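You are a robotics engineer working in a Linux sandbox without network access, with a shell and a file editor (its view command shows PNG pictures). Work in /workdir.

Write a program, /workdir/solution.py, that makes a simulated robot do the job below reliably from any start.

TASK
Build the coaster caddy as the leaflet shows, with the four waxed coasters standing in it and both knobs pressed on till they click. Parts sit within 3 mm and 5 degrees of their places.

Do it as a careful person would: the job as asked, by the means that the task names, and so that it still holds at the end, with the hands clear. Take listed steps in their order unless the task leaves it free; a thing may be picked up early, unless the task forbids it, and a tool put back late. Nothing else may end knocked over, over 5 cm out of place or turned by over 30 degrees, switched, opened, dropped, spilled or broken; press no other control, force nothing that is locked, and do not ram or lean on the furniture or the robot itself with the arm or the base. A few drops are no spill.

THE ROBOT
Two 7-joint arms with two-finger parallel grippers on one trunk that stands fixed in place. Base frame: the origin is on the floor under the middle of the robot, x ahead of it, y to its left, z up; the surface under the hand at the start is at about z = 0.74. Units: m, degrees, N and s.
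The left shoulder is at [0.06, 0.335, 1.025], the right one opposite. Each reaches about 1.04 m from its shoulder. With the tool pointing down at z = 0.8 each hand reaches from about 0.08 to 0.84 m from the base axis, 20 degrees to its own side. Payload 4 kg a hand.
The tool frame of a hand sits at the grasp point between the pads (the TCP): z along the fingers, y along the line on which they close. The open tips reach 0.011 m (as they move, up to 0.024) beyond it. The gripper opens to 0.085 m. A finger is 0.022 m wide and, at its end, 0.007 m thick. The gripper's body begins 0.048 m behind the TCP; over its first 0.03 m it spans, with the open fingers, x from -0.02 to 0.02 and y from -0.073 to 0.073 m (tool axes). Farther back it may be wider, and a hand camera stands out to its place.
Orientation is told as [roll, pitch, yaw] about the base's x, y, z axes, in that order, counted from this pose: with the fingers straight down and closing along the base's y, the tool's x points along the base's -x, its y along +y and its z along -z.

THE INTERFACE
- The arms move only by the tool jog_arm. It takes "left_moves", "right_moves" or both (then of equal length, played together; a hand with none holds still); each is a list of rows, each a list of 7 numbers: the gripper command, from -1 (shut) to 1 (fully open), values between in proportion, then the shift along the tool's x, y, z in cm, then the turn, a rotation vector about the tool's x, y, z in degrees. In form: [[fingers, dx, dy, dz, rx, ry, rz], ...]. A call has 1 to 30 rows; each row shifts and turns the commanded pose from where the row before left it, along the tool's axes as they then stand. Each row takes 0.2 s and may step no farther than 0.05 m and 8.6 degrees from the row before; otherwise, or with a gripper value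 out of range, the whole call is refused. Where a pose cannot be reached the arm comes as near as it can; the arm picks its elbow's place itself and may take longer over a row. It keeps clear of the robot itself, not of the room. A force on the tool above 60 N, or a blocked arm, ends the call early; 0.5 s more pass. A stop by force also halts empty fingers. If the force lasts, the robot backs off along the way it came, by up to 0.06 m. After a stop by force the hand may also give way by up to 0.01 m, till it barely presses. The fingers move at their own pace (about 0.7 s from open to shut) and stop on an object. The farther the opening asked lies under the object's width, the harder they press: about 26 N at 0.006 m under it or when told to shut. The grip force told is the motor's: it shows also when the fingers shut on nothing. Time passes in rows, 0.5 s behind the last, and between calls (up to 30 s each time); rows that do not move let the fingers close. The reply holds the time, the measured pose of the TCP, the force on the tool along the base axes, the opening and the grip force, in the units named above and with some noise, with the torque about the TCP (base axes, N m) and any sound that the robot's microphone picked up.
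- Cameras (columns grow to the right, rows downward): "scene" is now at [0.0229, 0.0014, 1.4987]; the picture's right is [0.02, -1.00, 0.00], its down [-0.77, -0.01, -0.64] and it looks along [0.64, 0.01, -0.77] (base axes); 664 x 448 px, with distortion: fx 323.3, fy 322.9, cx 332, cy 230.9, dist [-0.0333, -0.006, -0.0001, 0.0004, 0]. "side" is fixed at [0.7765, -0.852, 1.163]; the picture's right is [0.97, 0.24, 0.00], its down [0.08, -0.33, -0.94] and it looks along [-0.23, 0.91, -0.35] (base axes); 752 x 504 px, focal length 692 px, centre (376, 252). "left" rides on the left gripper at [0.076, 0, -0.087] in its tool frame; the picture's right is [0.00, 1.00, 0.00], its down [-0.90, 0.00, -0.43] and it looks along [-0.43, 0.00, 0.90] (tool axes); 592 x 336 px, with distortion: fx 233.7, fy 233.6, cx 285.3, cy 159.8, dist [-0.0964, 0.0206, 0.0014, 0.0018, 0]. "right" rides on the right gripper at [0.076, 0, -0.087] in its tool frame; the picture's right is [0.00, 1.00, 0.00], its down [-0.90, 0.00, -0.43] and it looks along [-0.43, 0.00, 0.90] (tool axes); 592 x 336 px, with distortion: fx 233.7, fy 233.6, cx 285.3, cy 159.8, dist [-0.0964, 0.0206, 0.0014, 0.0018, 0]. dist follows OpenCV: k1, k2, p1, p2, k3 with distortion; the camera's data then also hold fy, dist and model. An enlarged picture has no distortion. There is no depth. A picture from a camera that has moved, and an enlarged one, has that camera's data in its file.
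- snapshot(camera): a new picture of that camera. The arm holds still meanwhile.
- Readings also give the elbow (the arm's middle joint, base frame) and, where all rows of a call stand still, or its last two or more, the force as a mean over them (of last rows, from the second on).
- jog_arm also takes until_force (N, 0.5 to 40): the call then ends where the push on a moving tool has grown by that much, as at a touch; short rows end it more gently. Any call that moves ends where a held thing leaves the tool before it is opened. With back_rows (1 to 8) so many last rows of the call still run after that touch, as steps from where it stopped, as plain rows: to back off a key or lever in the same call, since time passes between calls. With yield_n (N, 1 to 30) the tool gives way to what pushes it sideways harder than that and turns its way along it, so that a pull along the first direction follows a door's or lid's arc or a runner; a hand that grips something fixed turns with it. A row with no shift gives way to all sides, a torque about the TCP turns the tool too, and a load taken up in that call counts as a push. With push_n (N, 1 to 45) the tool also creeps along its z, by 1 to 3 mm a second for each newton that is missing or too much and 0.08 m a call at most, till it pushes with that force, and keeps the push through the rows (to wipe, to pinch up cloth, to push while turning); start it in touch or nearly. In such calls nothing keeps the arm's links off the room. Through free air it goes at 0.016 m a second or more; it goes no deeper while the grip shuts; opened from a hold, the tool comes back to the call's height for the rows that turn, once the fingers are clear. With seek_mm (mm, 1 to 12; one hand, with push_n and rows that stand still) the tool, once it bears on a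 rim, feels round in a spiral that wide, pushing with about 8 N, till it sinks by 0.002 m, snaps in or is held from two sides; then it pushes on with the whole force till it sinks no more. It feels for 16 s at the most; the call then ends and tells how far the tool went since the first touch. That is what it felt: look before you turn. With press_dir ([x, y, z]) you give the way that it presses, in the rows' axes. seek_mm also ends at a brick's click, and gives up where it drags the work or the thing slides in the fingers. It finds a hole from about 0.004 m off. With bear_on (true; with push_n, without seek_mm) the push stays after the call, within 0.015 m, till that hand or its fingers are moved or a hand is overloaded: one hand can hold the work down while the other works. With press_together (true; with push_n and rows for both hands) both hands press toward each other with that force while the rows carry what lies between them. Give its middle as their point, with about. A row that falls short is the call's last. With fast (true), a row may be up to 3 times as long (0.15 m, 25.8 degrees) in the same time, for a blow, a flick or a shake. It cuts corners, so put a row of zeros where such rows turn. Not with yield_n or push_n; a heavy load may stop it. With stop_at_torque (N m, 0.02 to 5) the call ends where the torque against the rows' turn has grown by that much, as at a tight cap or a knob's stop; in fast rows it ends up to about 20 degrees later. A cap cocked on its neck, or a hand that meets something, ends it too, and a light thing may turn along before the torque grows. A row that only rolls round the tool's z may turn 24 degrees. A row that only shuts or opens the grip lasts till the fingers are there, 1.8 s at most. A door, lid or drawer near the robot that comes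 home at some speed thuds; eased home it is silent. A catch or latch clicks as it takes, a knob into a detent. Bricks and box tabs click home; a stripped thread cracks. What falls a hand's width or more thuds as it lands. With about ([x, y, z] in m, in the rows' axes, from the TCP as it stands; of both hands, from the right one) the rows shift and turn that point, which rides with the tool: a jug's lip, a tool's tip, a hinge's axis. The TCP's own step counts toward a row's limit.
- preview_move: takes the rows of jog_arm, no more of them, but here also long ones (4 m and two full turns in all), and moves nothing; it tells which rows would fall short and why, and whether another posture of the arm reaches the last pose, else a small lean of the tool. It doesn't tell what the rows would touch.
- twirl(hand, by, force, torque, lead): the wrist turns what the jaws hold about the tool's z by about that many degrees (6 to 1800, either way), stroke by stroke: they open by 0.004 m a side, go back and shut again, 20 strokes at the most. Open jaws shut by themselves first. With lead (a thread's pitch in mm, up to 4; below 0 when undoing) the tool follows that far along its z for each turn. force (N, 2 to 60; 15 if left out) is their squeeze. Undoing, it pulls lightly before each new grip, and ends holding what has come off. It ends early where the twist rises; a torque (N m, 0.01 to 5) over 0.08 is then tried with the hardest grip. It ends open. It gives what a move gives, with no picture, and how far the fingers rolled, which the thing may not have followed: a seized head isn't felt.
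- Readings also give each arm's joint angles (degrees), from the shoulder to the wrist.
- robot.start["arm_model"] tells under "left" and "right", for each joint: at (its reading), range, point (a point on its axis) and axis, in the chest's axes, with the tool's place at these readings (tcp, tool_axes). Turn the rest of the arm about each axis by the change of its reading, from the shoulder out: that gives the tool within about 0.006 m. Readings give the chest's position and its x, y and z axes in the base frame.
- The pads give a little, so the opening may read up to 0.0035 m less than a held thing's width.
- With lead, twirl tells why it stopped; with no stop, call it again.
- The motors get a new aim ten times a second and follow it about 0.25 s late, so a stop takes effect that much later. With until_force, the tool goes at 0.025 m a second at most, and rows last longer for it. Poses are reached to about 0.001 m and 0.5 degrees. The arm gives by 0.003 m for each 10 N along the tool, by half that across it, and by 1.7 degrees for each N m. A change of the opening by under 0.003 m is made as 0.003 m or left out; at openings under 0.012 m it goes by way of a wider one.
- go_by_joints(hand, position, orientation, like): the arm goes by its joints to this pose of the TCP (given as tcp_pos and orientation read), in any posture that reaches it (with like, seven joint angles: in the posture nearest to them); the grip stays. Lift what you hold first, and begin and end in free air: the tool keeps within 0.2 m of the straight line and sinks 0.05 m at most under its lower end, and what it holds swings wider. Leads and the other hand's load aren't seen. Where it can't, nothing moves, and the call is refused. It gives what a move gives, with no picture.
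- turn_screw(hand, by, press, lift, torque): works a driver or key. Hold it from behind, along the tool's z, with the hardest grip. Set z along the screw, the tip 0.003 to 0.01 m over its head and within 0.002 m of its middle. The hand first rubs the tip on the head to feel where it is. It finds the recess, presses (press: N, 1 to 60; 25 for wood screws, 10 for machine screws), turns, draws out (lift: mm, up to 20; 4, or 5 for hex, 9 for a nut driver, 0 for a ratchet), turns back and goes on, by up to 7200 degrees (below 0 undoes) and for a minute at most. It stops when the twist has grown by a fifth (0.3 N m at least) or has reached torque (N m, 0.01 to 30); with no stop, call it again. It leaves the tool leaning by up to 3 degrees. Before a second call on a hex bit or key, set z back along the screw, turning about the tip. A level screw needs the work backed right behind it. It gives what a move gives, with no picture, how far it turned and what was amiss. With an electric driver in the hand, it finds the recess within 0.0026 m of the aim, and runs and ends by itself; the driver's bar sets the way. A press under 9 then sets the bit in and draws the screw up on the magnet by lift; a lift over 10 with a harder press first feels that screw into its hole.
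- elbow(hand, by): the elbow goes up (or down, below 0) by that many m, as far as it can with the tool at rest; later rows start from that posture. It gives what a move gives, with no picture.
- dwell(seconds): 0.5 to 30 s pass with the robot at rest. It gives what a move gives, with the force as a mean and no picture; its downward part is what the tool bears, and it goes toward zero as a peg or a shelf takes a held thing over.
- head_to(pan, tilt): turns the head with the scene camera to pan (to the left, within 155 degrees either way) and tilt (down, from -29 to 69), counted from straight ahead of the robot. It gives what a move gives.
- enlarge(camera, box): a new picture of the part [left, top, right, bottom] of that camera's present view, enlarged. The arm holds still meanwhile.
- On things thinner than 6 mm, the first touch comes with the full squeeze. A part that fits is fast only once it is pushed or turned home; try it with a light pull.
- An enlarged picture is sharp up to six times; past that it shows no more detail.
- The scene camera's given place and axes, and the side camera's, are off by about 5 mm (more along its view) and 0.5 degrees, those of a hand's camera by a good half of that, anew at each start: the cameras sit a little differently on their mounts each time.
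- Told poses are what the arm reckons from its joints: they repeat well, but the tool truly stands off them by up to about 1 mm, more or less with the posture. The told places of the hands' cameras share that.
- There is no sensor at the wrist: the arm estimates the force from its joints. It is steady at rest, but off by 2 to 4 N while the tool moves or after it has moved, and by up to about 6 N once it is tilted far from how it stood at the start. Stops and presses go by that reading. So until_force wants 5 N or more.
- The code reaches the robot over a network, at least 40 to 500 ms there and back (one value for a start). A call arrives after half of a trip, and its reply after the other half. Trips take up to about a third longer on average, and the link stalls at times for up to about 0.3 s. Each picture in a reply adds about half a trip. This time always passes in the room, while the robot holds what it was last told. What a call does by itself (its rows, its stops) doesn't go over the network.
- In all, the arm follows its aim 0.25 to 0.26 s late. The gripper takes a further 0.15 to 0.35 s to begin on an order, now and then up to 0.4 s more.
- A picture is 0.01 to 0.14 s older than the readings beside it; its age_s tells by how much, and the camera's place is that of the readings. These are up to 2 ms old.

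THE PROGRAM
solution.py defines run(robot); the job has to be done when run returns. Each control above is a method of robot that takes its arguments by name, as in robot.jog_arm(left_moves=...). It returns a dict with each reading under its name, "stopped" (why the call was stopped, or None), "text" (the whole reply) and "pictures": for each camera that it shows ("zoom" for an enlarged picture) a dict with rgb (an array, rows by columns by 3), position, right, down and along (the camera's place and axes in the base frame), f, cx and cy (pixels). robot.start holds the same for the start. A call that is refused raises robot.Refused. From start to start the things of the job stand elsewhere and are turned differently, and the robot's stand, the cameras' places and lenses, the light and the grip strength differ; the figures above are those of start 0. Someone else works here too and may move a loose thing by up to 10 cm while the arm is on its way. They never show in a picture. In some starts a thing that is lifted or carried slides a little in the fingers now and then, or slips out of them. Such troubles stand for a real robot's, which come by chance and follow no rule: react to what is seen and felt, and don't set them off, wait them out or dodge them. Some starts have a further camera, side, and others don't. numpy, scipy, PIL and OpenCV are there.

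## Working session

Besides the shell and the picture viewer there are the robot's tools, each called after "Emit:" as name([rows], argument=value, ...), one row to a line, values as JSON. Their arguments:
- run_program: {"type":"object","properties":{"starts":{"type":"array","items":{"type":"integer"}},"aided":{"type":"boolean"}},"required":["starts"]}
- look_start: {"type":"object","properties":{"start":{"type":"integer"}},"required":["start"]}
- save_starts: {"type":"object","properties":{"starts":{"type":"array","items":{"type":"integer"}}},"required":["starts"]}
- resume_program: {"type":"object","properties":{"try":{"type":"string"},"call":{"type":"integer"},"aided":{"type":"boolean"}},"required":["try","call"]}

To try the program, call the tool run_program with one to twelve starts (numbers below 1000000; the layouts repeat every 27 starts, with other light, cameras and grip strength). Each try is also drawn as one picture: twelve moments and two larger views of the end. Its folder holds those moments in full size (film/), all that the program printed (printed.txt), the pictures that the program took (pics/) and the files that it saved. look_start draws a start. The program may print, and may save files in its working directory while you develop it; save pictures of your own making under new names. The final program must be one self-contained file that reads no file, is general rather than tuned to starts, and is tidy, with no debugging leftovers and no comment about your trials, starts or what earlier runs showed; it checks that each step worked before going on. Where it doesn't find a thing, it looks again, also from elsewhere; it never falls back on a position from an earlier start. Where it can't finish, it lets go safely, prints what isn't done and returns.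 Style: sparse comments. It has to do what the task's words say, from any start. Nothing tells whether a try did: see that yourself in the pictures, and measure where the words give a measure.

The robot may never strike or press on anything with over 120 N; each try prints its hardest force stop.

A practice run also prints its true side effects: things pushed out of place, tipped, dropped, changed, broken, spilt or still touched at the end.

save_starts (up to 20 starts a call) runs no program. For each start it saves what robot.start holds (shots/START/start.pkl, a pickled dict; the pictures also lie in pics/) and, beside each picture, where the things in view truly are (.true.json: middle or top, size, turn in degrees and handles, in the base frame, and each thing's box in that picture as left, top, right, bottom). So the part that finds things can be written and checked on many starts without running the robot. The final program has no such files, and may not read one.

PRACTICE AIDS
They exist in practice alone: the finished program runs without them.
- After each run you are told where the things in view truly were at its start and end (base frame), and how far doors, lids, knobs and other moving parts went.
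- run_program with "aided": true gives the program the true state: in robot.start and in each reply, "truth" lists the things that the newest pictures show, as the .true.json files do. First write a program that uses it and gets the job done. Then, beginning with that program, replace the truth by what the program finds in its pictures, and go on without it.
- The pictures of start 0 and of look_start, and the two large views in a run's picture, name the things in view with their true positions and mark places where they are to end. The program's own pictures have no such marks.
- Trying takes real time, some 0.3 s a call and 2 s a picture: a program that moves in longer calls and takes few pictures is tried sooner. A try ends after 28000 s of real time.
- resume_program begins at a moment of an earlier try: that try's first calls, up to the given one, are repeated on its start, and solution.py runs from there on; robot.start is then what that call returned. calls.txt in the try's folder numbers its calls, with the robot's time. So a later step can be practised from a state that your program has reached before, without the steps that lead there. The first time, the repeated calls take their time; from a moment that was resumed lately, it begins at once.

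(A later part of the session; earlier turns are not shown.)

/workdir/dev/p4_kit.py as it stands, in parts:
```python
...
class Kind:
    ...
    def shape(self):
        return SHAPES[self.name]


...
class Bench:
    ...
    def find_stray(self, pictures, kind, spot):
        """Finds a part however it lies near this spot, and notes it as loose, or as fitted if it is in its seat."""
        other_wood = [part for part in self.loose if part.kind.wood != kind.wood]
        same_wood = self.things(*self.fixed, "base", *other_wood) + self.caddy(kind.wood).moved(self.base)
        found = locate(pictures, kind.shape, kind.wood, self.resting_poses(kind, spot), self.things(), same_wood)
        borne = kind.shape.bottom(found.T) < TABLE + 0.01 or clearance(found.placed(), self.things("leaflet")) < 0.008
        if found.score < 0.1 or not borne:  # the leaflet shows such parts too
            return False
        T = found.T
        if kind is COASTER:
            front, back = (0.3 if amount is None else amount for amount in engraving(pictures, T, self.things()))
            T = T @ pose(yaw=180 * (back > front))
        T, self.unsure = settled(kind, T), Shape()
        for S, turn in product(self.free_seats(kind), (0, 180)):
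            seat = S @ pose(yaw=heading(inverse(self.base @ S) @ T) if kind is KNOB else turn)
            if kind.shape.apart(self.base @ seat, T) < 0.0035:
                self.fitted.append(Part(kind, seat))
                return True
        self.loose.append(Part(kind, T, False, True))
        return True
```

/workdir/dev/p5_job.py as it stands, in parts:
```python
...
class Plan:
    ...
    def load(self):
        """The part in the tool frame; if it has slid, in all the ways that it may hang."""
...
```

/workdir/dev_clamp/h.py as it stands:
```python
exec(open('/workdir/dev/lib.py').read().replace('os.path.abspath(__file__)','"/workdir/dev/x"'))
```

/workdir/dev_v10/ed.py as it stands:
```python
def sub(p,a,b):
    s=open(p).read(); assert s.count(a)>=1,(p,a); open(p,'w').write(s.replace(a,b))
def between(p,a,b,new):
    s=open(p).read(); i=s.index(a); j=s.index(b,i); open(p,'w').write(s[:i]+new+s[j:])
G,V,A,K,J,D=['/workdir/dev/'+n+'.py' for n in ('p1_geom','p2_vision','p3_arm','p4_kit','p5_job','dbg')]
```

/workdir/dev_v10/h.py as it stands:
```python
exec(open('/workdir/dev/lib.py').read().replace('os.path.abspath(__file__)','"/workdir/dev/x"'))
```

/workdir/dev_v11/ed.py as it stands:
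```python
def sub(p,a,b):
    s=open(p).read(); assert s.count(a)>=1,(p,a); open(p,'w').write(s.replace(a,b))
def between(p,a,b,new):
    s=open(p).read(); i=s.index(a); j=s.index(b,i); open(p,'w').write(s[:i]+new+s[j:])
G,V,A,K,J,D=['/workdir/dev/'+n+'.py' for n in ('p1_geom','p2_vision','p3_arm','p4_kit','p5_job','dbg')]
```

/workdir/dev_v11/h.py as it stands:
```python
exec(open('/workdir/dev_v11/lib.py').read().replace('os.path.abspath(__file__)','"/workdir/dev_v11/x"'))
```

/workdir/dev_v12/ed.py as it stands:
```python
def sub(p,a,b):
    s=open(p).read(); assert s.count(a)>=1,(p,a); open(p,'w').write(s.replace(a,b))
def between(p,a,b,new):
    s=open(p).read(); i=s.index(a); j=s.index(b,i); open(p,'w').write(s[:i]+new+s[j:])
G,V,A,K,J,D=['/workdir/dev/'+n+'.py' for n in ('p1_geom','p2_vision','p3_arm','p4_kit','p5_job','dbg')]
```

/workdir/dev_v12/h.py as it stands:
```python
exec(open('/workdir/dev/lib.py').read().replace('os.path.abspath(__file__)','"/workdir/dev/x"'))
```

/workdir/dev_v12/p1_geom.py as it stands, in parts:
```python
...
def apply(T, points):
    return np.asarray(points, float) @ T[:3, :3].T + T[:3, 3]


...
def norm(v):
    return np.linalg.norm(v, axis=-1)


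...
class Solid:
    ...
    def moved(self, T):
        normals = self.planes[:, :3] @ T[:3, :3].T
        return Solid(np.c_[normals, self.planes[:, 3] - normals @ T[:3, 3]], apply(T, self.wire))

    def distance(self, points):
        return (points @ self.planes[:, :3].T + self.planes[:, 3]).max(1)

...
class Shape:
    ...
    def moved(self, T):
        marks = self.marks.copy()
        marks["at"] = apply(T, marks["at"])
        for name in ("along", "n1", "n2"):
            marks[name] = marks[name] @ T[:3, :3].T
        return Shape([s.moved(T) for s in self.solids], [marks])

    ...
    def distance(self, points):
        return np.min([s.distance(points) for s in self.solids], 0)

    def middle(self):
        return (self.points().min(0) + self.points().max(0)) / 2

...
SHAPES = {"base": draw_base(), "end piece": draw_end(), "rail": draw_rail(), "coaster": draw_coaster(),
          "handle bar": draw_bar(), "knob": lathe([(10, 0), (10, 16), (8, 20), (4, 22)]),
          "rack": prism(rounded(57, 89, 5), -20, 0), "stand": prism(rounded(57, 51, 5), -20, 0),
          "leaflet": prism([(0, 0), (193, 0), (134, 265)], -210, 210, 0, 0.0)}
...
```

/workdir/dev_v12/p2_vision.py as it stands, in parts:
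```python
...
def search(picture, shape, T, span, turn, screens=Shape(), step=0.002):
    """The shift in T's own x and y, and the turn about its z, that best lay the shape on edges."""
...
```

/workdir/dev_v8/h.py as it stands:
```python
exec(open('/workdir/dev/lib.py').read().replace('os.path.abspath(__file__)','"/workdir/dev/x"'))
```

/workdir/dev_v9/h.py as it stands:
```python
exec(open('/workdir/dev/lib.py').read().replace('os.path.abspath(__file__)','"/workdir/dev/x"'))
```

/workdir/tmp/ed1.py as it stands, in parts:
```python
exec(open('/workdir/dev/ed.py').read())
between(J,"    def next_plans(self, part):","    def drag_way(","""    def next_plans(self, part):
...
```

View /workdir/tmp/o.png

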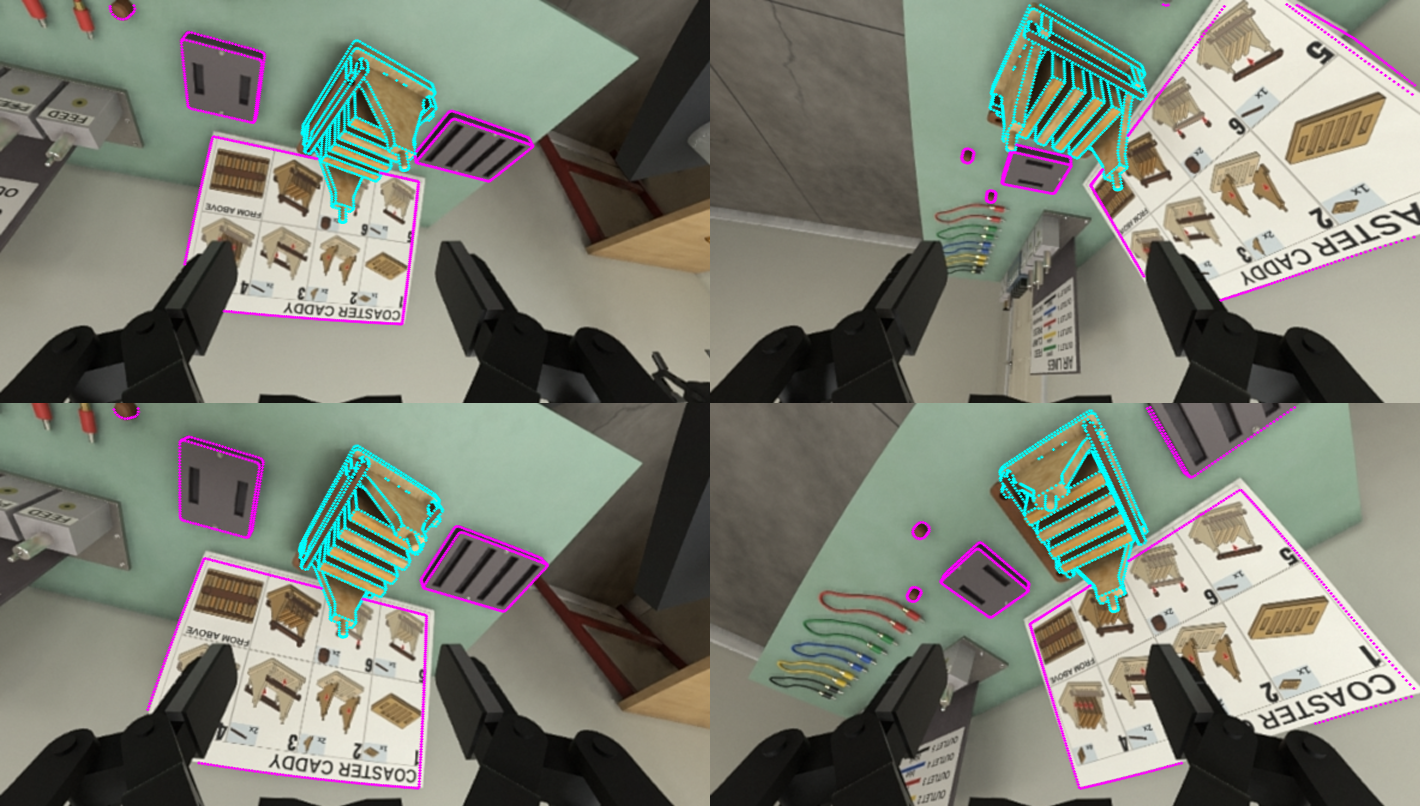

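```bash
cd /workdir && cat > tmp/loc_stats.py <<'E'
exec(open('/workdir/dev/h.py').read())
import re,glob
for f in sorted(glob.glob('/workdir/runs/06[0-6]*/log.txt')+glob.glob('/workdir/runs/05[5-9]*/log.txt')):
    L=open(f).read().split('\n'); d=os.path.dirname(f)
    for i,l in enumerate(L):
        m=re.search(r'locate score ([\d.]+) match ([\d.]+) n (\d+)',l)
        if not m or float(m[1])>0.19 or float(m[1])<0.095 or 'True' not in L[i+1]: continue
        mid=re.search(r'array\(\[([^\]]*)\]\)',L[i+1])
        if not mid: print(d[-12:],m[0],'fitted'); continue
        mid=np.array([float(x) for x in mid[1].split(',')])/1000
        tr=eval(L[i+2].split('truth')[1]); 
        err=min([norm(np.array(t[0])-mid) for t in tr],default=-1)
        ps=sorted(glob.glob(d+'/p*.pkl')); st=pickle.load(open(ps[-1],'rb'))
        dl=SHAPES['leaflet'].moved(st['fixed']['leaflet']).distance(mid[None])[0]
        print(d[-12:],L[i+1].split('LOCATED')[1].split('True')[0],m[0],'err %.0f leaflet %.0f'%(err*1000,dl*1000))
E
python3 tmp/loc_stats.py
```

```text
/055_start92  rail  locate score 0.18 match 0.53 n 534 err 1 leaflet 157
060_start130  rail  locate score 0.17 match 0.61 n 601 err 1 leaflet 231
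060_start136  rail  locate score 0.14 match 0.50 n 509 err 1 leaflet 184
060_start136  rail  locate score 0.12 match 0.59 n 475 err 2 leaflet 69
060_start136  rail  locate score 0.12 match 0.53 n 477 err 1 leaflet 69
060_start136  rail  locate score 0.12 match 0.53 n 448 err 2 leaflet 70
060_start136  rail  locate score 0.11 match 0.51 n 508 err 2 leaflet 70
060_start136  rail  locate score 0.10 match 0.51 n 520 err 2 leaflet 70
060_start136  rail  locate score 0.11 match 0.55 n 493 err 1 leaflet 70
060_start136  rail  locate score 0.10 match 0.52 n 481 err 1 leaflet 69
060_start136  rail  locate score 0.10 match 0.50 n 521 err 2 leaflet 70
060_start136  rail  locate score 0.12 match 0.46 n 507 err 2 leaflet 69
060_start136  rail  locate score 0.12 match 0.54 n 511 err 2 leaflet 69
064_start211 locate score 0.19 match 0.68 n 360 fitted
065_start140  rail  locate score 0.14 match 0.63 n 587 err 0 leaflet 224
065_start142 locate score 0.19 match 0.64 n 727 fitted
065_start147  rail  locate score 0.14 match 0.57 n 321 err 3 leaflet 185
066_start152  coaster  locate score 0.17 match 0.60 n 579 err 1 leaflet 149
066_start153  end piece  locate score 0.19 match 0.54 n 903 err 1 leaflet 117
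066_start154  handle bar  locate score 0.12 match 0.36 n 216 err 219 leaflet 5
066_start154  handle bar  locate score 0.12 match 0.51 n 68 err 245 leaflet -16
066_start154  handle bar  locate score 0.10 match 0.62 n 101 err 206 leaflet -15
066_start155  rail  locate score 0.17 match 0.69 n 594 err 2 leaflet 214
066_start159  rail  locate score 0.19 match 0.61 n 594 err 0 leaflet 243
066_start159  rail  locate score 0.14 match 0.65 n 502 err 1 leaflet 66
066_start162  handle bar  locate score 0.16 match 0.60 n 338 err 6 leaflet 275
066_start163  rail  locate score 0.14 match 0.50 n 602 err 1 leaflet 217
066_start163  handle bar  locate score 0.18 match 0.51 n 471 err 2 leaflet 175
```

```bash
cd /workdir && grep -A2 "locate score 0.0" runs/06[0-6]*/log.txt runs/05[5-9]*/log.txt | grep -v "LOCATED\|^--" | cut -c6-230
```

```text
060_start136/log.txt: 719   locate score 0.09 match 0.48 n 527 (531.7 -71.6 805.7 | [178.7   0.3 -83.5])
060_start136/log.txt- 719       truth [([0.422, -0.082, 0.787], -83.0, 0), ([0.532, -0.073, 0.795], 97.0, 180)]
060_start136/log.txt: 794   locate score 0.05 match 0.44 n 444 (196.3 -263.9 752.7 | [ 62.9   5.7 101.4])
060_start136/log.txt- 794       truth [([0.422, -0.082, 0.787], -83.0, 0), ([0.532, -0.073, 0.795], 97.0, 180)]
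060_start136/log.txt:1335   locate score 0.03 match 0.54 n 434 (174.7 -269.0 739.7 | [-57.    1.1 -92.1])
060_start136/log.txt-1335       truth [([0.422, -0.083, 0.787], -83.0, 0), ([0.531, -0.073, 0.795], 96.0, 180)]
060_start136/log.txt:2230   locate score 0.01 match 0.34 n 343 (186.9 -368.2 758.2 | [ 64.4 -19.   71.6])
060_start136/log.txt-2230       truth [([0.422, -0.082, 0.787], -84.0, 0), ([0.531, -0.073, 0.795], 96.0, 180)]
060_start136/log.txt:2282   locate score 0.07 match 0.48 n 414 (530.3 -72.9 783.4 | [ 0.9 -1.1 95.6])
060_start136/log.txt-2282       truth [([0.422, -0.082, 0.787], -84.0, 0), ([0.531, -0.073, 0.795], 96.0, 180)]
060_start136/log.txt:3037   locate score 0.05 match 0.45 n 279 (148.2 -377.4 720.9 | [-52.5   0.1 -91.2])
060_start136/log.txt-3037       truth [([0.422, -0.082, 0.787], -84.0, 0), ([0.532, -0.073, 0.795], 96.0, 180)]
066_start154/log.txt: 930   locate score 0.05 match 0.47 n 111 (874.5 57.0 764.3 | [129.1 -27.5 -64.8])
066_start154/log.txt- 930       truth [([0.681, -0.034, 0.803], 35.0, 15)]
066_start154/log.txt: 976   locate score 0.04 match 0.46 n 132 (709.5 -72.7 812.8 | [  33.6  -13.5 -104.3])
066_start154/log.txt- 976       truth [([0.681, -0.034, 0.803], 35.0, 15)]
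066_start162/log.txt: 826   locate score 0.04 match 0.38 n 52 (329.8 -286.0 772.1 | [158.5  -6.5 123.8])
066_start162/log.txt- 826       truth [([0.85, -0.244, 0.751], 105.0, 0), ([0.04, -0.174, 0.056], -109.0, 90)]
066_start162/log.txt:1319   locate score 0.03 match 0.77 n 4 (774.0 72.0 752.9 | [ 85.7   0.6 160.5])
066_start162/log.txt-1319       truth [([0.623, 0.067, 0.915], 106.0, 0), ([0.04, -0.174, 0.056], -109.0, 90)]
066_start162/log.txt:1381   locate score 0.09 match 0.84 n 11 (841.4 -133.6 754.0 | [-132.1    0.8  -17.6])
066_start162/log.txt-1381       truth [([0.623, 0.067, 0.915], 106.0, 0), ([0.04, -0.174, 0.056], -108.0, 90)]
066_start162/log.txt:1424   locate score 0.04 match 0.57 n 42 (757.5 25.8 814.2 | [ -30.3   -4.4 -112. ])
066_start162/log.txt-1424       truth [([0.623, 0.067, 0.915], 106.0, 0), ([0.04, -0.174, 0.056], -108.0, 90)]
066_start162/log.txt:1515   locate score 0.01 match 0.54 n 4 (747.0 26.9 769.9 | [-42.2  -4.1  29.5])
066_start162/log.txt-1515       truth [([0.623, 0.067, 0.915], 106.0, 0), ([0.04, -0.174, 0.056], -108.0, 90)]
```

```bash
cd /workdir && python3 - <<'E'
exec(open('/workdir/dev/ed.py').read())
sub(K,'''        if found.score < 0.1 or not borne:  # the leaflet shows such parts too
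            return False
''','''        to_leaflet = SHAPES["leaflet"].moved(self.fixed["leaflet"]).distance(apply(found.T, kind.shape.middle())[None])
        if found.score < (0.1 if to_leaflet[0] > 0.012 else 0.2) or not borne:  # the leaflet shows such parts too
            return False
''')
E
awk 'length>120' dev/p*.py | head; ./mk.sh; sed -n 1,229p dev/p1_geom.py
```

```text
        b.fixed[name]=pose((*p[:2],.76),yaw+90); k,sl=HOLDERS[name]; b.loose+=[Part(k,b.fixed[name]@S,False) for S in sl]
            except Trouble as e: out.append('**'+kind.name+'**'); b.fitted+=[Part(kind,S) for S in b.free_seats(kind)]; b.loose=[p for p in b.loose if p.kind is not kind]; break
            if plan.seat is None: out.append('**'+type(plan.grip).__name__+' '+kind.name+'**'); b.loose.remove(plan.part); b.loose.append(Part(kind,next(job.free_spots(plan,job.next_plans))[0],False,True)); continue
            body=hand_shape(plan.grip.width)+kind.shape.moved(G); cl=min(clearance(body.moved(T),ar,0.02) for T in paced(way[5:],0.005)[::2]) if os.environ.get('CL') else 0
            out.append('%s%s%.1f[%d%s %d/%d h%d n%d/%d c%d]'%(kind.name[0].upper(),plan.arm.side[0],plan.cost,round(-np.degrees(np.arcsin(plan.grip.T[2,0]))),'r%d'%round(rk) if rk>1 else '',b.room(take,plan.grip.width+.016,plan.part)*1000,b.room(put,plan.grip.width+.004,plan.part)*1000,hi*1000,roomy,len(way),cl*1000))
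2389 solution.py
"""Builds the coaster caddy: end pieces, rails, coasters, handle bar, knobs.

Parts are found by fitting their edges to pictures. Lengths are in m and angles in
degrees; only the drawings of the kit and of the hand are in mm.
"""
from dataclasses import dataclass, field, replace
from functools import cached_property, lru_cache, partial
from itertools import islice, product

import cv2
import numpy as np
from scipy import ndimage, sparse
from scipy.spatial import ConvexHull
from scipy.spatial.transform import Rotation

MM = 1e-3
TABLE = 0.74
DOWN = np.diag([-1.0, 1.0, -1.0, 1.0])
UP = np.array([0.0, 0.0, 1.0])
RANDOM = np.random.default_rng(0)


class Trouble(Exception):
    """A step didn't work."""


class Lost(Trouble):
    """A part was looked for everywhere in vain."""


# ---------------------------------------------------------------- poses

def pose(p=(0, 0, 0), yaw=0.0, pitch=0.0, roll=0.0):
    T = np.eye(4)
    T[:3, :3] = Rotation.from_euler("xyz", [roll, pitch, yaw], degrees=True).as_matrix()
    T[:3, 3] = p
    return T


def twist(v):
    """The pose for a shift (m) and a rotation vector (radians)."""
    T = np.eye(4)
    T[:3, :3] = Rotation.from_rotvec(v[3:]).as_matrix()
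    T[:3, 3] = v[:3]
    return T


def untwist(T):
    return np.r_[T[:3, 3], Rotation.from_matrix(T[:3, :3]).as_rotvec()]


def inverse(T):
    return np.linalg.inv(T)


def apply(T, points):
    return np.asarray(points, float) @ T[:3, :3].T + T[:3, 3]


def shifted(T, by):
    T = T.copy()
    T[:3, 3] += by
    return T


def raised(T, by):
    return shifted(T, by * UP)


def turning(a, b):
    """The least turn that takes one direction to another."""
    axis = np.cross(a, b)
    return twist(np.r_[0, 0, 0, unit(axis) * np.arctan2(norm(axis), np.dot(a, b))])


def heading(T):
    return np.degrees(np.arctan2(-T[0, 1], T[1, 1]))


def wrap(angle):
    return (angle + 180) % 360 - 180


def norm(v):
    return np.linalg.norm(v, axis=-1)


def unit(v):
    return v / np.maximum(norm(v), 1e-12)[..., None]


def gap(A, B):
    """Distance and angle between two poses."""
    v = untwist(inverse(A) @ B)
    return norm(v[:3]), np.degrees(norm(v[3:]))


# ---------------------------------------------------------------- shapes

EDGE = np.dtype([("at", float, 3), ("along", float, 3), ("n1", float, 3), ("n2", float, 3),
                 ("bevel", float), ("smooth", bool), ("share", float)])


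class Solid:
    """A convex body: its planes, and points along its edges."""

    def __init__(self, planes, wire):
        self.planes, self.wire = planes, wire
        self.centre = (wire.min(0) + wire.max(0)) / 2
        self.radius = norm(wire - self.centre).max()

    @classmethod
    def around(cls, corners):
        points = np.asarray(corners, float) * MM
        hull = ConvexHull(points)
        wire = [points[hull.vertices]]
        for a, b, _, _ in hull_edges(hull):
            wire.append(np.linspace(a, b, int(norm(b - a) / 0.006) + 2)[1:-1])
        return cls(np.unique(hull.equations.round(7), axis=0), np.vstack(wire))

    def moved(self, T):
        normals = self.planes[:, :3] @ T[:3, :3].T
        return Solid(np.c_[normals, self.planes[:, 3] - normals @ T[:3, 3]], apply(T, self.wire))

    def distance(self, points):
        return (points @ self.planes[:, :3].T + self.planes[:, 3]).max(1)

    def hides(self, points, eye):
        near = points @ self.planes[:, :3].T + self.planes[:, 3]
        far = self.planes[:, :3] @ eye + self.planes[:, 3]
        with np.errstate(divide="ignore", invalid="ignore"):
            cross = near / (near - far)
        enter = np.where(near > 0, np.where(far < 0, cross, 2.0), 0.0).max(1)
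        leave = np.where((near <= 0) & (far > 0), cross, 1.0).min(1)
        return enter < leave


def hull_edges(hull):
    for i, face in enumerate(hull.simplices):
        for k, j in enumerate(hull.neighbors[i]):
            n1, n2 = hull.equations[i, :3], hull.equations[j, :3]
            if j > i and n1 @ n2 < 0.99999:
                a, b = hull.points[np.delete(face, k)]
                yield a, b, n1, n2


def edge(a, b, n1, n2, bevel=0.0, smooth=False):
    length = norm(b - a)
    count = max(1, int(length / 0.004))
    marks = np.zeros(count, EDGE)
    marks["at"] = a + np.outer((np.arange(count) + 0.5) / count, b - a)
    marks["along"], marks["n1"], marks["n2"] = (b - a) / length, n1, n2
    marks["bevel"], marks["smooth"] = bevel * MM, smooth
    marks["share"] = min(1.0, length / 0.004) / np.sqrt(count)
    return marks


class Shape:
    """Solids, which hide and obstruct, and marks along the edges that show in pictures."""

    def __init__(self, solids=(), marks=()):
        self.solids = list(solids)
        self.marks = np.concatenate([np.zeros(0, EDGE), *marks])

    def __add__(self, other):
        return Shape(self.solids + other.solids, [self.marks, other.marks])

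    def moved(self, T):
        marks = self.marks.copy()
        marks["at"] = apply(T, marks["at"])
        for name in ("along", "n1", "n2"):
            marks[name] = marks[name] @ T[:3, :3].T
        return Shape([s.moved(T) for s in self.solids], [marks])

    def points(self):
        return np.vstack([s.wire for s in self.solids])

    def distance(self, points):
        return np.min([s.distance(points) for s in self.solids], 0)

    def middle(self):
        return (self.points().min(0) + self.points().max(0)) / 2

    def bottom(self, T):
        return apply(T, self.points())[:, 2].min()

    def reach(self):
        return norm(self.points() - self.middle()).max()

    def apart(self, A, B):
        """The farthest that one of its points moves between two poses."""
        return norm(apply(A, self.points()) - apply(B, self.points())).max()


def lift_outline(outline, level, axis):
    return np.insert(np.asarray(outline, float), axis, level, axis=1)


def slab(outline, lo, hi, axis=2):
    corners = np.vstack([lift_outline(outline, lo, axis), lift_outline(outline, hi, axis)])
    return Shape([Solid.around(corners)])


def rims(outline, lo, hi, axis=2, bevel=0.6, hole=False):
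    """The edges of an anticlockwise outline drawn out from lo to hi, or the mouth of a hole."""
    flat = np.asarray(outline, float)
    run = unit(np.roll(flat, -1, 0) - flat)
    out = lift_outline(run[:, ::-1] * [1, -1], 0, axis) * (-1 if hole else 1)
    low, high = (lift_outline(flat, level, axis) * MM for level in (lo, hi))
    cap, marks = np.eye(3)[axis], []
    for i in range(len(flat)):
        marks.append(edge(high[i], high[(i + 1) % len(flat)], cap, out[i], bevel))
        if hole:
            continue
        marks.append(edge(low[i], low[(i + 1) % len(flat)], -cap, out[i], bevel))
        if run[i - 1, 0] * run[i, 1] > run[i - 1, 1] * run[i, 0]:
            marks.append(edge(low[i], high[i], out[i - 1], out[i], smooth=out[i - 1] @ out[i] > 0.8))
    return Shape(marks=marks)


def prism(outline, lo, hi, axis=2, bevel=0.6):
    return slab(outline, lo, hi, axis) + rims(outline, lo, hi, axis, bevel)


def rectangle(x0, x1, y0, y1):
    return [(x0, y0), (x1, y0), (x1, y1), (x0, y1)]


def circle(radius, x=0.0, sides=16):
```

Emit:
run_program(starts=[212,213,214,215,216,217,218,219,220,221,222,223])

```text
start 212: the program ran to its end; ended at 817 s after 331 calls; force stops 0; side effects: none; picture: runs/068_start212/film.png
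truly, at the start (base frame, m): caddy base middle [0.461, -0.073, 0.75], turned -2.0 degrees; waxed coaster middle [0.485, 0.249, 0.792], turned 0.0 degrees; waxed coaster middle [0.485, 0.203, 0.792], turned 0.0 degrees; waxed coaster middle [0.485, 0.157, 0.792], turned 0.0 degrees; waxed coaster middle [0.485, 0.111, 0.792], turned 0.0 degrees; caddy end piece middle [0.485, -0.223, 0.83], turned -90.0 degrees; caddy rail middle [0.308, 0.095, 0.751], turned -77.0 degrees; caddy end piece middle [0.485, -0.287, 0.83], turned -90.0 degrees; caddy rail middle [0.382, 0.182, 0.751], turned -91.0 degrees; caddy handle bar middle [0.306, -0.089, 0.746], turned 76.0 degrees; caddy knob middle [0.492, -0.357, 0.751], turned 58.0 degrees; caddy knob middle [0.324, -0.263, 0.751], turned -114.0 degrees; coaster caddy leaflet middle [0.701, -0.034, 0.873], turned -90.0 degrees; red hose plug middle [0.445, -0.428, 0.747], turned -90.0 degrees; red hose plug middle [0.445, -0.482, 0.747], turned -90.0 degrees; red trainer hose middle [0.353, -0.493, 0.744]
truly, at the end (base frame, m): caddy base middle [0.463, -0.068, 0.75], turned -2.0 degrees; waxed coaster middle [0.501, -0.07, 0.793], turned -93.0 degrees; waxed coaster middle [0.476, -0.069, 0.793], turned -92.0 degrees; waxed coaster middle [0.449, -0.068, 0.793], turned -92.0 degrees; waxed coaster middle [0.424, -0.067, 0.793], turned -92.0 degrees; caddy end piece middle [0.397, -0.066, 0.831], turned 177.0 degrees; caddy rail middle [0.465, -0.013, 0.787], turned -2.0 degrees; caddy end piece middle [0.529, -0.071, 0.831], turned -2.0 degrees; caddy rail middle [0.46, -0.123, 0.787], turned 178.0 degrees; caddy handle bar middle [0.463, -0.068, 0.898], turned -2.0 degrees; caddy knob middle [0.529, -0.071, 0.915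], turned 86.0 degrees; caddy knob middle [0.397, -0.066, 0.915], turned -86.0 degrees; green trainer hose middle [0.353, -0.605, 0.744]

start 213: the program ran to its end; ended at 631 s after 309 calls; force stops 0; side effects: none; picture: runs/068_start213/film.png
truly, at the start (base frame, m): caddy base middle [0.432, -0.092, 0.75], turned -90.0 degrees; waxed coaster middle [0.435, 0.199, 0.792], turned 0.0 degrees; waxed coaster middle [0.435, 0.153, 0.792], turned 0.0 degrees; waxed coaster middle [0.435, 0.107, 0.792], turned 0.0 degrees; waxed coaster middle [0.435, 0.061, 0.792], turned 0.0 degrees; caddy end piece middle [0.435, -0.273, 0.83], turned -90.0 degrees; caddy rail middle [0.271, 0.103, 0.751], turned -95.0 degrees; caddy end piece middle [0.435, -0.337, 0.83], turned -90.0 degrees; caddy rail middle [0.324, 0.138, 0.751], turned -89.0 degrees; caddy handle bar middle [0.292, -0.084, 0.746], turned -79.0 degrees; caddy knob middle [0.305, -0.242, 0.751], turned 174.0 degrees; caddy knob middle [0.301, -0.297, 0.751], turned 48.0 degrees; coaster caddy leaflet middle [0.633, -0.078, 0.873], turned -93.0 degrees; red hose plug middle [0.395, -0.478, 0.747], turned -90.0 degrees
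truly, at the end (base frame, m): caddy base middle [0.433, -0.092, 0.75], turned -89.0 degrees; waxed coaster middle [0.432, -0.053, 0.793], turned 1.0 degrees; waxed coaster middle [0.432, -0.079, 0.793], turned 1.0 degrees; waxed coaster middle [0.433, -0.105, 0.793], turned 1.0 degrees; waxed coaster middle [0.433, -0.131, 0.793], turned 1.0 degrees; caddy end piece middle [0.431, -0.026, 0.831], turned -89.0 degrees; caddy rail middle [0.377, -0.094, 0.787], turned -89.0 degrees; caddy end piece middle [0.434, -0.158, 0.831], turned -89.0 degrees; caddy rail middle [0.488, -0.091, 0.787], turned -89.0 degrees; caddy handle bar middle [0.432, -0.092, 0.898], turned -89.0 degrees; caddy knob middle [0.431, -0.026, 0.915], turned -154.0 degrees; caddy knob middle [0.434, -0.158, 0.915], turned 49.0 degrees; green trainer hose middle [0.303, -0.655, 0.744]; red trainer hose middle [0.303, -0.543, 0.744]; green hose plug middle [0.395, -0.644, 0.747], turned -90.0 degrees

start 214: the program ran to its end; ended at 560 s after 299 calls; force stops 0; side effects: none; picture: runs/068_start214/film.png
truly, at the start (base frame, m): caddy base middle [0.53, -0.133, 0.75], turned -84.0 degrees; waxed coaster middle [0.535, 0.199, 0.792], turned 0.0 degrees; waxed coaster middle [0.535, 0.153, 0.792], turned 0.0 degrees; waxed coaster middle [0.535, 0.107, 0.792], turned 0.0 degrees; waxed coaster middle [0.535, 0.061, 0.792], turned 0.0 degrees; caddy end piece middle [0.535, -0.273, 0.83], turned -90.0 degrees; caddy rail middle [0.365, 0.119, 0.751], turned -74.0 degrees; caddy end piece middle [0.535, -0.337, 0.83], turned -90.0 degrees; caddy rail middle [0.441, 0.136, 0.751], turned -93.0 degrees; caddy handle bar middle [0.376, -0.068, 0.746], turned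 -82.0 degrees; caddy knob middle [0.427, -0.276, 0.751], turned -114.0 degrees; caddy knob middle [0.397, -0.214, 0.751], turned 57.0 degrees; coaster caddy leaflet middle [0.726, -0.051, 0.873], turned -92.0 degrees; red hose plug middle [0.495, -0.478, 0.747], turned -90.0 degrees; red hose plug middle [0.495, -0.532, 0.747], turned -90.0 degrees; red trainer hose middle [0.403, -0.543, 0.744]
truly, at the end (base frame, m): caddy base middle [0.527, -0.134, 0.75], turned -84.0 degrees; waxed coaster middle [0.53, -0.173, 0.793], turned 6.0 degrees; waxed coaster middle [0.528, -0.147, 0.793], turned 6.0 degrees; waxed coaster middle [0.526, -0.121, 0.793], turned 6.0 degrees; waxed coaster middle [0.523, -0.096, 0.793], turned 6.0 degrees; caddy end piece middle [0.52, -0.069, 0.831], turned -84.0 degrees; caddy rail middle [0.472, -0.14, 0.787], turned -84.0 degrees; caddy end piece middle [0.534, -0.2, 0.831], turned -84.0 degrees; caddy rail middle [0.582, -0.129, 0.787], turned -84.0 degrees; caddy handle bar middle [0.527, -0.134, 0.898], turned -84.0 degrees; caddy knob middle [0.534, -0.2, 0.915], turned -107.0 degrees; caddy knob middle [0.52, -0.068, 0.915], turned 62.0 degrees; green trainer hose middle [0.403, -0.655, 0.744]

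start 215: the program ran to its end; ended at 860 s after 383 calls; force stops 0; side effects: none; picture: runs/068_start215/film.png
truly, at the start (base frame, m): caddy base middle [0.441, -0.126, 0.75], turned 71.0 degrees; waxed coaster middle [0.435, 0.199, 0.792], turned 0.0 degrees; waxed coaster middle [0.435, 0.153, 0.792], turned 0.0 degrees; waxed coaster middle [0.435, 0.107, 0.792], turned 0.0 degrees; waxed coaster middle [0.435, 0.061, 0.792], turned 0.0 degrees; caddy end piece middle [0.435, -0.273, 0.83], turned -90.0 degrees; caddy rail middle [0.251, 0.083, 0.751], turned 99.0 degrees; caddy end piece middle [0.435, -0.337, 0.83], turned -90.0 degrees; caddy rail middle [0.342, 0.106, 0.751], turned -95.0 degrees; caddy handle bar middle [0.319, -0.396, 0.746], turned -4.0 degrees; caddy knob middle [0.24, -0.162, 0.751], turned 3.0 degrees; caddy knob middle [0.324, -0.263, 0.751], turned -28.0 degrees; red hose plug middle [0.395, -0.478, 0.747], turned -90.0 degrees; red hose plug middle [0.395, -0.532, 0.747], turned -90.0 degrees; coaster caddy leaflet middle [0.644, -0.09, 0.873], turned -90.0 degrees; green hose plug middle [0.395, -0.59, 0.747], turned -90.0 degrees
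truly, at the end (base frame, m): caddy base middle [0.445, -0.131, 0.75], turned 71.0 degrees; waxed coaster middle [0.458, -0.094, 0.793], turned 161.0 degrees; waxed coaster middle [0.45, -0.118, 0.793], turned 161.0 degrees; waxed coaster middle [0.441, -0.143, 0.793], turned 161.0 degrees; waxed coaster middle [0.432, -0.167, 0.793], turned -19.0 degrees; caddy end piece middle [0.467, -0.068, 0.831], turned -109.0 degrees; caddy rail middle [0.393, -0.113, 0.787], turned 71.0 degrees; caddy end piece middle [0.424, -0.193, 0.831], turned -109.0 degrees; caddy rail middle [0.497, -0.149, 0.787], turned -109.0 degrees; caddy handle bar middle [0.445, -0.13, 0.898], turned 71.0 degrees; caddy knob middle [0.467, -0.068, 0.915], turned 13.0 degrees; caddy knob middle [0.424, -0.193, 0.915], turned -18.0 degrees; green trainer hose middle [0.303, -0.655, 0.744]; red trainer hose middle [0.303, -0.543, 0.744]; green hose plug middle [0.395, -0.644, 0.747], turned -90.0 degrees

start 216: the program ran to its end; ended at 792 s after 441 calls; force stops 0; side effects: none; picture: runs/068_start216/film.png
truly, at the start (base frame, m): caddy base middle [0.67, 0.028, 0.75], turned -44.0 degrees; waxed coaster middle [0.45, 0.236, 0.792], turned 45.0 degrees; waxed coaster middle [0.482, 0.204, 0.792], turned 45.0 degrees; waxed coaster middle [0.515, 0.171, 0.792], turned 45.0 degrees; waxed coaster middle [0.547, 0.139, 0.792], turned 45.0 degrees; caddy end piece middle [0.783, -0.098, 0.83], turned -45.0 degrees; caddy rail middle [0.433, 0.063, 0.751], turned -12.0 degrees; caddy end piece middle [0.829, -0.143, 0.83], turned -45.0 degrees; caddy rail middle [0.594, -0.054, 0.751], turned 137.0 degrees; caddy handle bar middle [0.668, -0.19, 0.746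], turned -43.0 degrees; caddy knob middle [0.85, -0.244, 0.751], turned 105.0 degrees; caddy knob middle [0.533, -0.119, 0.751], turned 132.0 degrees; coaster caddy leaflet middle [0.833, 0.122, 0.873], turned -45.0 degrees
truly, at the end (base frame, m): caddy base middle [0.666, 0.021, 0.75], turned -44.0 degrees; waxed coaster middle [0.695, -0.005, 0.793], turned 47.0 degrees; waxed coaster middle [0.675, 0.011, 0.793], turned 47.0 degrees; waxed coaster middle [0.657, 0.03, 0.793], turned 46.0 degrees; waxed coaster middle [0.638, 0.048, 0.793], turned 46.0 degrees; caddy end piece middle [0.618, 0.066, 0.831], turned -43.0 degrees; caddy rail middle [0.704, 0.061, 0.787], turned 137.0 degrees; caddy end piece middle [0.714, -0.024, 0.831], turned -43.0 degrees; caddy rail middle [0.628, -0.019, 0.787], turned 137.0 degrees; caddy handle bar middle [0.666, 0.021, 0.898], turned -43.0 degrees; caddy knob middle [0.714, -0.024, 0.915], turned 91.0 degrees; caddy knob middle [0.619, 0.066, 0.915], turned 150.0 degrees

start 217: the program ran to its end; ended at 1158 s after 592 calls; force stops 0; side effects: none; picture: runs/068_start217/film.png
truly, at the start (base frame, m): caddy base middle [0.477, -0.079, 0.75], turned 97.0 degrees; waxed coaster middle [0.485, 0.249, 0.792], turned 0.0 degrees; waxed coaster middle [0.485, 0.203, 0.792], turned 0.0 degrees; waxed coaster middle [0.485, 0.157, 0.792], turned 0.0 degrees; waxed coaster middle [0.485, 0.111, 0.792], turned 0.0 degrees; caddy end piece middle [0.485, -0.223, 0.83], turned -90.0 degrees; caddy rail middle [0.315, 0.171, 0.751], turned -84.0 degrees; caddy end piece middle [0.485, -0.287, 0.83], turned -90.0 degrees; caddy rail middle [0.38, 0.125, 0.751], turned 97.0 degrees; caddy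 handle bar middle [0.321, -0.085, 0.746], turned 62.0 degrees; caddy knob middle [0.499, -0.403, 0.751], turned 93.0 degrees; caddy knob middle [0.383, -0.26, 0.751], turned 174.0 degrees; coaster caddy leaflet middle [0.687, -0.013, 0.873], turned -93.0 degrees; red hose plug middle [0.445, -0.428, 0.747], turned -90.0 degrees; red hose plug middle [0.445, -0.482, 0.747], turned -90.0 degrees
truly, at the end (base frame, m): caddy base middle [0.515, -0.055, 0.75], turned 88.0 degrees; waxed coaster middle [0.513, -0.094, 0.793], turned -2.0 degrees; waxed coaster middle [0.514, -0.068, 0.793], turned -92.0 degrees; waxed coaster middle [0.515, -0.042, 0.793], turned -2.0 degrees; waxed coaster middle [0.517, -0.016, 0.793], turned -2.0 degrees; caddy end piece middle [0.518, 0.011, 0.831], turned -93.0 degrees; caddy rail middle [0.46, -0.053, 0.787], turned -92.0 degrees; caddy end piece middle [0.512, -0.121, 0.831], turned -92.0 degrees; caddy rail middle [0.57, -0.057, 0.787], turned 88.0 degrees; caddy handle bar middle [0.515, -0.055, 0.898], turned 88.0 degrees; caddy knob middle [0.518, 0.011, 0.915], turned 141.0 degrees; caddy knob middle [0.512, -0.12, 0.915], turned -158.0 degrees; green trainer hose middle [0.353, -0.605, 0.744]

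start 218: the program ran to its end; ended at 1631 s after 904 calls; force stops 0; side effects: none; picture: runs/068_start218/film.png
truly, at the start (base frame, m): caddy base middle [0.647, 0.034, 0.75], turned 131.0 degrees; waxed coaster middle [0.45, 0.236, 0.792], turned 45.0 degrees; waxed coaster middle [0.482, 0.204, 0.792], turned 45.0 degrees; waxed coaster middle [0.515, 0.171, 0.792], turned 45.0 degrees; waxed coaster middle [0.547, 0.139, 0.792], turned 45.0 degrees; caddy end piece middle [0.783, -0.098, 0.83], turned -45.0 degrees; caddy rail middle [0.43, -0.032, 0.751], turned -39.0 degrees; caddy end piece middle [0.829, -0.143, 0.83], turned -45.0 degrees; caddy rail middle [0.484, -0.001, 0.751], turned -55.0 degrees; caddy handle bar middle [0.612, -0.143, 0.746], turned -71.0 degrees; caddy knob middle [0.736, -0.094, 0.751], turned 158.0 degrees; caddy knob middle [0.894, -0.059, 0.751], turned -170.0 degrees; coaster caddy leaflet middle [0.771, 0.196, 0.873], turned -44.0 degrees
truly, at the end (base frame, m): caddy base middle [0.635, 0.076, 0.75], turned 134.0 degrees; waxed coaster middle [0.45, 0.236, 0.792], turned 45.0 degrees; waxed coaster middle [0.482, 0.204, 0.792], turned 45.0 degrees; waxed coaster middle [0.515, 0.171, 0.792], turned 45.0 degrees; waxed coaster middle [0.547, 0.139, 0.792], turned 45.0 degrees; caddy end piece middle [0.589, 0.124, 0.831], turned 134.0 degrees; caddy rail middle [0.677, 0.111, 0.795], turned -46.0 degrees; caddy end piece middle [0.68, 0.029, 0.831], turned -46.0 degrees; caddy rail middle [0.595, 0.038, 0.787], turned -46.0 degrees; caddy handle bar middle [0.612, -0.143, 0.746], turned -71.0 degrees; caddy knob middle [0.692, -0.024, 0.751], turned 169.0 degrees; caddy knob middle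 [0.894, -0.059, 0.751], turned -170.0 degrees
Stopped: the left hand was stopped: the pose is out of reach. Not fitted: 1 x rail, 4 x coaster, 1 x handle bar, 2 x knob.

start 219: the program ran to its end; ended at 660 s after 318 calls; force stops 0; side effects: none; picture: runs/068_start219/film.png
truly, at the start (base frame, m): caddy base middle [0.526, -0.04, 0.75], turned -169.0 degrees; waxed coaster middle [0.535, 0.299, 0.792], turned 0.0 degrees; waxed coaster middle [0.535, 0.253, 0.792], turned 0.0 degrees; waxed coaster middle [0.535, 0.207, 0.792], turned 0.0 degrees; waxed coaster middle [0.535, 0.161, 0.792], turned 0.0 degrees; caddy end piece middle [0.535, -0.173, 0.83], turned -90.0 degrees; caddy rail middle [0.379, 0.212, 0.751], turned -82.0 degrees; caddy end piece middle [0.535, -0.237, 0.83], turned -90.0 degrees; caddy rail middle [0.436, 0.165, 0.751], turned -76.0 degrees; caddy handle bar middle [0.388, -0.1, 0.746], turned 91.0 degrees; caddy knob middle [0.43, -0.276, 0.751], turned 85.0 degrees; caddy knob middle [0.359, 0.073, 0.751], turned 94.0 degrees; coaster caddy leaflet middle [0.744, -0.008, 0.873], turned -90.0 degrees; red hose plug middle [0.495, -0.378, 0.747], turned -90.0 degrees; red hose plug middle [0.495, -0.432, 0.747], turned -90.0 degrees; red trainer hose middle [0.403, -0.443, 0.744]
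truly, at the end (base frame, m): caddy base middle [0.528, -0.034, 0.75], turned -169.0 degrees; waxed coaster middle [0.565, -0.026, 0.793], turned -79.0 degrees; waxed coaster middle [0.54, -0.031, 0.793], turned -79.0 degrees; waxed coaster middle [0.515, -0.036, 0.793], turned -79.0 degrees; waxed coaster middle [0.489, -0.041, 0.793], turned -79.0 degrees; caddy end piece middle [0.593, -0.022, 0.831], turned -169.0 degrees; caddy rail middle [0.517, 0.02, 0.787], turned -169.0 degrees; caddy end piece middle [0.463, -0.046, 0.831], turned 11.0 degrees; caddy rail middle [0.538, -0.088, 0.787], turned -169.0 degrees; caddy handle bar middle [0.528, -0.034, 0.898], turned 11.0 degrees; caddy knob middle [0.593, -0.022, 0.915], turned 95.0 degrees; caddy knob middle [0.463, -0.046, 0.915], turned 104.0 degrees

start 220: the program ran to its end; ended at 669 s after 308 calls; force stops 0; side effects: none; picture: runs/068_start220/film.png
truly, at the start (base frame, m): caddy base middle [0.529, -0.089, 0.75], turned 90.0 degrees; waxed coaster middle [0.535, 0.249, 0.792], turned 0.0 degrees; waxed coaster middle [0.535, 0.203, 0.792], turned 0.0 degrees; waxed coaster middle [0.535, 0.157, 0.792], turned 0.0 degrees; waxed coaster middle [0.535, 0.111, 0.792], turned 0.0 degrees; caddy end piece middle [0.535, -0.223, 0.83], turned -90.0 degrees; caddy rail middle [0.354, 0.12, 0.751], turned -108.0 degrees; caddy end piece middle [0.535, -0.287, 0.83], turned -90.0 degrees; caddy rail middle [0.417, 0.179, 0.751], turned -90.0 degrees; caddy handle bar middle [0.388, -0.089, 0.746], turned -105.0 degrees; caddy knob middle [0.499, 0.054, 0.751], turned 51.0 degrees; caddy knob middle [0.379, -0.201, 0.751], turned 13.0 degrees; red hose plug middle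 [0.495, -0.428, 0.747], turned -90.0 degrees; red hose plug middle [0.495, -0.482, 0.747], turned -90.0 degrees; red trainer hose middle [0.403, -0.493, 0.744]; coaster caddy leaflet middle [0.725, -0.031, 0.873], turned -89.0 degrees
truly, at the end (base frame, m): caddy base middle [0.523, -0.09, 0.75], turned 90.0 degrees; waxed coaster middle [0.523, -0.129, 0.793], turned 1.0 degrees; waxed coaster middle [0.524, -0.104, 0.793], turned 0.0 degrees; waxed coaster middle [0.524, -0.077, 0.793], turned 0.0 degrees; waxed coaster middle [0.524, -0.051, 0.793], turned 0.0 degrees; caddy end piece middle [0.524, -0.024, 0.831], turned -90.0 degrees; caddy rail middle [0.468, -0.09, 0.787], turned -90.0 degrees; caddy end piece middle [0.524, -0.156, 0.831], turned -90.0 degrees; caddy rail middle [0.579, -0.09, 0.787], turned -90.0 degrees; caddy handle bar middle [0.524, -0.09, 0.898], turned -90.0 degrees; caddy knob middle [0.524, -0.024, 0.915], turned 50.0 degrees; caddy knob middle [0.524, -0.156, 0.915], turned 12.0 degrees

start 221: the program ran to its end; ended at 744 s after 357 calls; force stops 0; side effects: none; picture: runs/068_start221/film.png
truly, at the start (base frame, m): caddy base middle [0.428, -0.176, 0.75], turned -90.0 degrees; waxed coaster middle [0.435, 0.149, 0.792], turned 0.0 degrees; waxed coaster middle [0.435, 0.103, 0.792], turned 0.0 degrees; waxed coaster middle [0.435, 0.057, 0.792], turned 0.0 degrees; waxed coaster middle [0.435, 0.011, 0.792], turned 0.0 degrees; caddy end piece middle [0.435, -0.323, 0.83], turned -90.0 degrees; caddy rail middle [0.236, 0.072, 0.751], turned -90.0 degrees; caddy end piece middle [0.435, -0.387, 0.83], turned -90.0 degrees; caddy rail middle [0.304, 0.105, 0.751], turned 84.0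 degrees; caddy handle bar middle [0.296, -0.132, 0.746], turned -83.0 degrees; caddy knob middle [0.328, -0.273, 0.751], turned 63.0 degrees; caddy knob middle [0.467, -0.452, 0.751], turned 112.0 degrees; coaster caddy leaflet middle [0.631, -0.092, 0.873], turned -94.0 degrees; red hose plug middle [0.395, -0.528, 0.747], turned -90.0 degrees; red hose plug middle [0.395, -0.582, 0.747], turned -90.0 degrees; green hose plug middle [0.395, -0.64, 0.747], turned -90.0 degrees
truly, at the end (base frame, m): caddy base middle [0.429, -0.182, 0.75], turned -89.0 degrees; waxed coaster middle [0.429, -0.22, 0.793], turned 1.0 degrees; waxed coaster middle [0.429, -0.195, 0.793], turned 0.0 degrees; waxed coaster middle [0.428, -0.169, 0.793], turned 0.0 degrees; waxed coaster middle [0.428, -0.142, 0.793], turned 0.0 degrees; caddy end piece middle [0.428, -0.116, 0.831], turned -89.0 degrees; caddy rail middle [0.484, -0.181, 0.787], turned -89.0 degrees; caddy end piece middle [0.429, -0.248, 0.831], turned -89.0 degrees; caddy rail middle [0.373, -0.183, 0.787], turned 91.0 degrees; caddy handle bar middle [0.428, -0.182, 0.898], turned -89.0 degrees; caddy knob middle [0.428, -0.116, 0.915], turned 80.0 degrees; caddy knob middle [0.429, -0.248, 0.915], turned 112.0 degrees; green trainer hose middle [0.303, -0.705, 0.744]; red trainer hose middle [0.303, -0.593, 0.744]; green hose plug middle [0.395, -0.694, 0.747], turned -90.0 degrees; green hose plug middle [0.395, -0.64, 0.747], turned -90.0 degrees

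start 222: the program ran to its end; ended at 616 s after 313 calls; force stops 0; side effects: none; picture: runs/068_start222/film.png
truly, at the start (base frame, m): caddy base middle [0.509, 0.028, 0.75], turned 177.0 degrees; waxed coaster middle [0.535, 0.299, 0.792], turned 0.0 degrees; waxed coaster middle [0.535, 0.253, 0.792], turned 0.0 degrees; waxed coaster middle [0.535, 0.207, 0.792], turned 0.0 degrees; waxed coaster middle [0.535, 0.161, 0.792], turned 0.0 degrees; caddy end piece middle [0.535, -0.173, 0.83], turned -90.0 degrees; caddy rail middle [0.386, 0.212, 0.751], turned 103.0 degrees; caddy end piece middle [0.535, -0.237, 0.83], turned -90.0 degrees; caddy rail middle [0.367, 0.021, 0.751], turned -73.0 degrees; caddy handle bar middle [0.398, -0.257, 0.746], turned -65.0 degrees; caddy knob middle [0.476, -0.106, 0.751], turned 128.0 degrees; caddy knob middle [0.594, -0.323, 0.751], turned 1.0 degrees; coaster caddy leaflet middle [0.732, 0.075, 0.873], turned -92.0 degrees; red hose plug middle [0.495, -0.378, 0.747], turned -90.0 degrees; red hose plug middle [0.495, -0.432, 0.747], turned -90.0 degrees; red trainer hose middle [0.403, -0.443, 0.744]
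truly, at the end (base frame, m): caddy base middle [0.511, 0.03, 0.75], turned 178.0 degrees; waxed coaster middle [0.55, 0.029, 0.793], turned 87.0 degrees; waxed coaster middle [0.524, 0.029, 0.793], turned 87.0 degrees; waxed coaster middle [0.498, 0.03, 0.793], turned 87.0 degrees; waxed coaster middle [0.472, 0.031, 0.793], turned 88.0 degrees; caddy end piece middle [0.445, 0.033, 0.831], turned 178.0 degrees; caddy rail middle [0.513, 0.085, 0.787], turned 178.0 degrees; caddy end piece middle [0.577, 0.027, 0.831], turned -2.0 degrees; caddy rail middle [0.509, -0.025, 0.787], turned -2.0 degrees; caddy handle bar middle [0.511, 0.03, 0.898], turned -2.0 degrees; caddy knob middle [0.445, 0.033, 0.915], turned 156.0 degrees; caddy knob middle [0.577, 0.027, 0.915], turned 28.0 degrees

start 223: the program ran to its end; ended at 598 s after 300 calls; force stops 0; side effects: none; picture: runs/068_start223/film.png
truly, at the start (base frame, m): caddy base middle [0.46, -0.092, 0.75], turned 81.0 degrees; waxed coaster middle [0.485, 0.199, 0.792], turned 0.0 degrees; waxed coaster middle [0.485, 0.153, 0.792], turned 0.0 degrees; waxed coaster middle [0.485, 0.107, 0.792], turned 0.0 degrees; waxed coaster middle [0.485, 0.061, 0.792], turned 0.0 degrees; caddy end piece middle [0.485, -0.273, 0.83], turned -90.0 degrees; caddy rail middle [0.298, 0.094, 0.751], turned -102.0 degrees; caddy end piece middle [0.485, -0.337, 0.83], turned -90.0 degrees; caddy rail middle [0.366, 0.11, 0.751], turned -106.0 degrees; caddy handle bar middle [0.311, -0.162, 0.746], turned -103.0 degrees; caddy knob middle [0.405, -0.218, 0.751], turned -170.0 degrees; caddy knob middle [0.372, -0.291, 0.751], turned 72.0 degrees; coaster caddy leaflet middle [0.679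, -0.083, 0.873], turned -86.0 degrees; red hose plug middle [0.445, -0.478, 0.747], turned -90.0 degrees; red hose plug middle [0.445, -0.532, 0.747], turned -90.0 degrees; red trainer hose middle [0.353, -0.543, 0.744]
truly, at the end (base frame, m): caddy base middle [0.456, -0.092, 0.75], turned 81.0 degrees; waxed coaster middle [0.462, -0.054, 0.793], turned -10.0 degrees; waxed coaster middle [0.458, -0.079, 0.793], turned -9.0 degrees; waxed coaster middle [0.455, -0.105, 0.793], turned -9.0 degrees; waxed coaster middle [0.45, -0.131, 0.793], turned -9.0 degrees; caddy end piece middle [0.467, -0.027, 0.831], turned -100.0 degrees; caddy rail middle [0.402, -0.083, 0.787], turned -100.0 degrees; caddy end piece middle [0.445, -0.156, 0.831], turned -100.0 degrees; caddy rail middle [0.511, -0.101, 0.787], turned -100.0 degrees; caddy handle bar middle [0.456, -0.092, 0.898], turned -99.0 degrees; caddy knob middle [0.467, -0.027, 0.915], turned -149.0 degrees; caddy knob middle [0.445, -0.156, 0.915], turned 92.0 degrees; green trainer hose middle [0.353, -0.655, 0.744]
```

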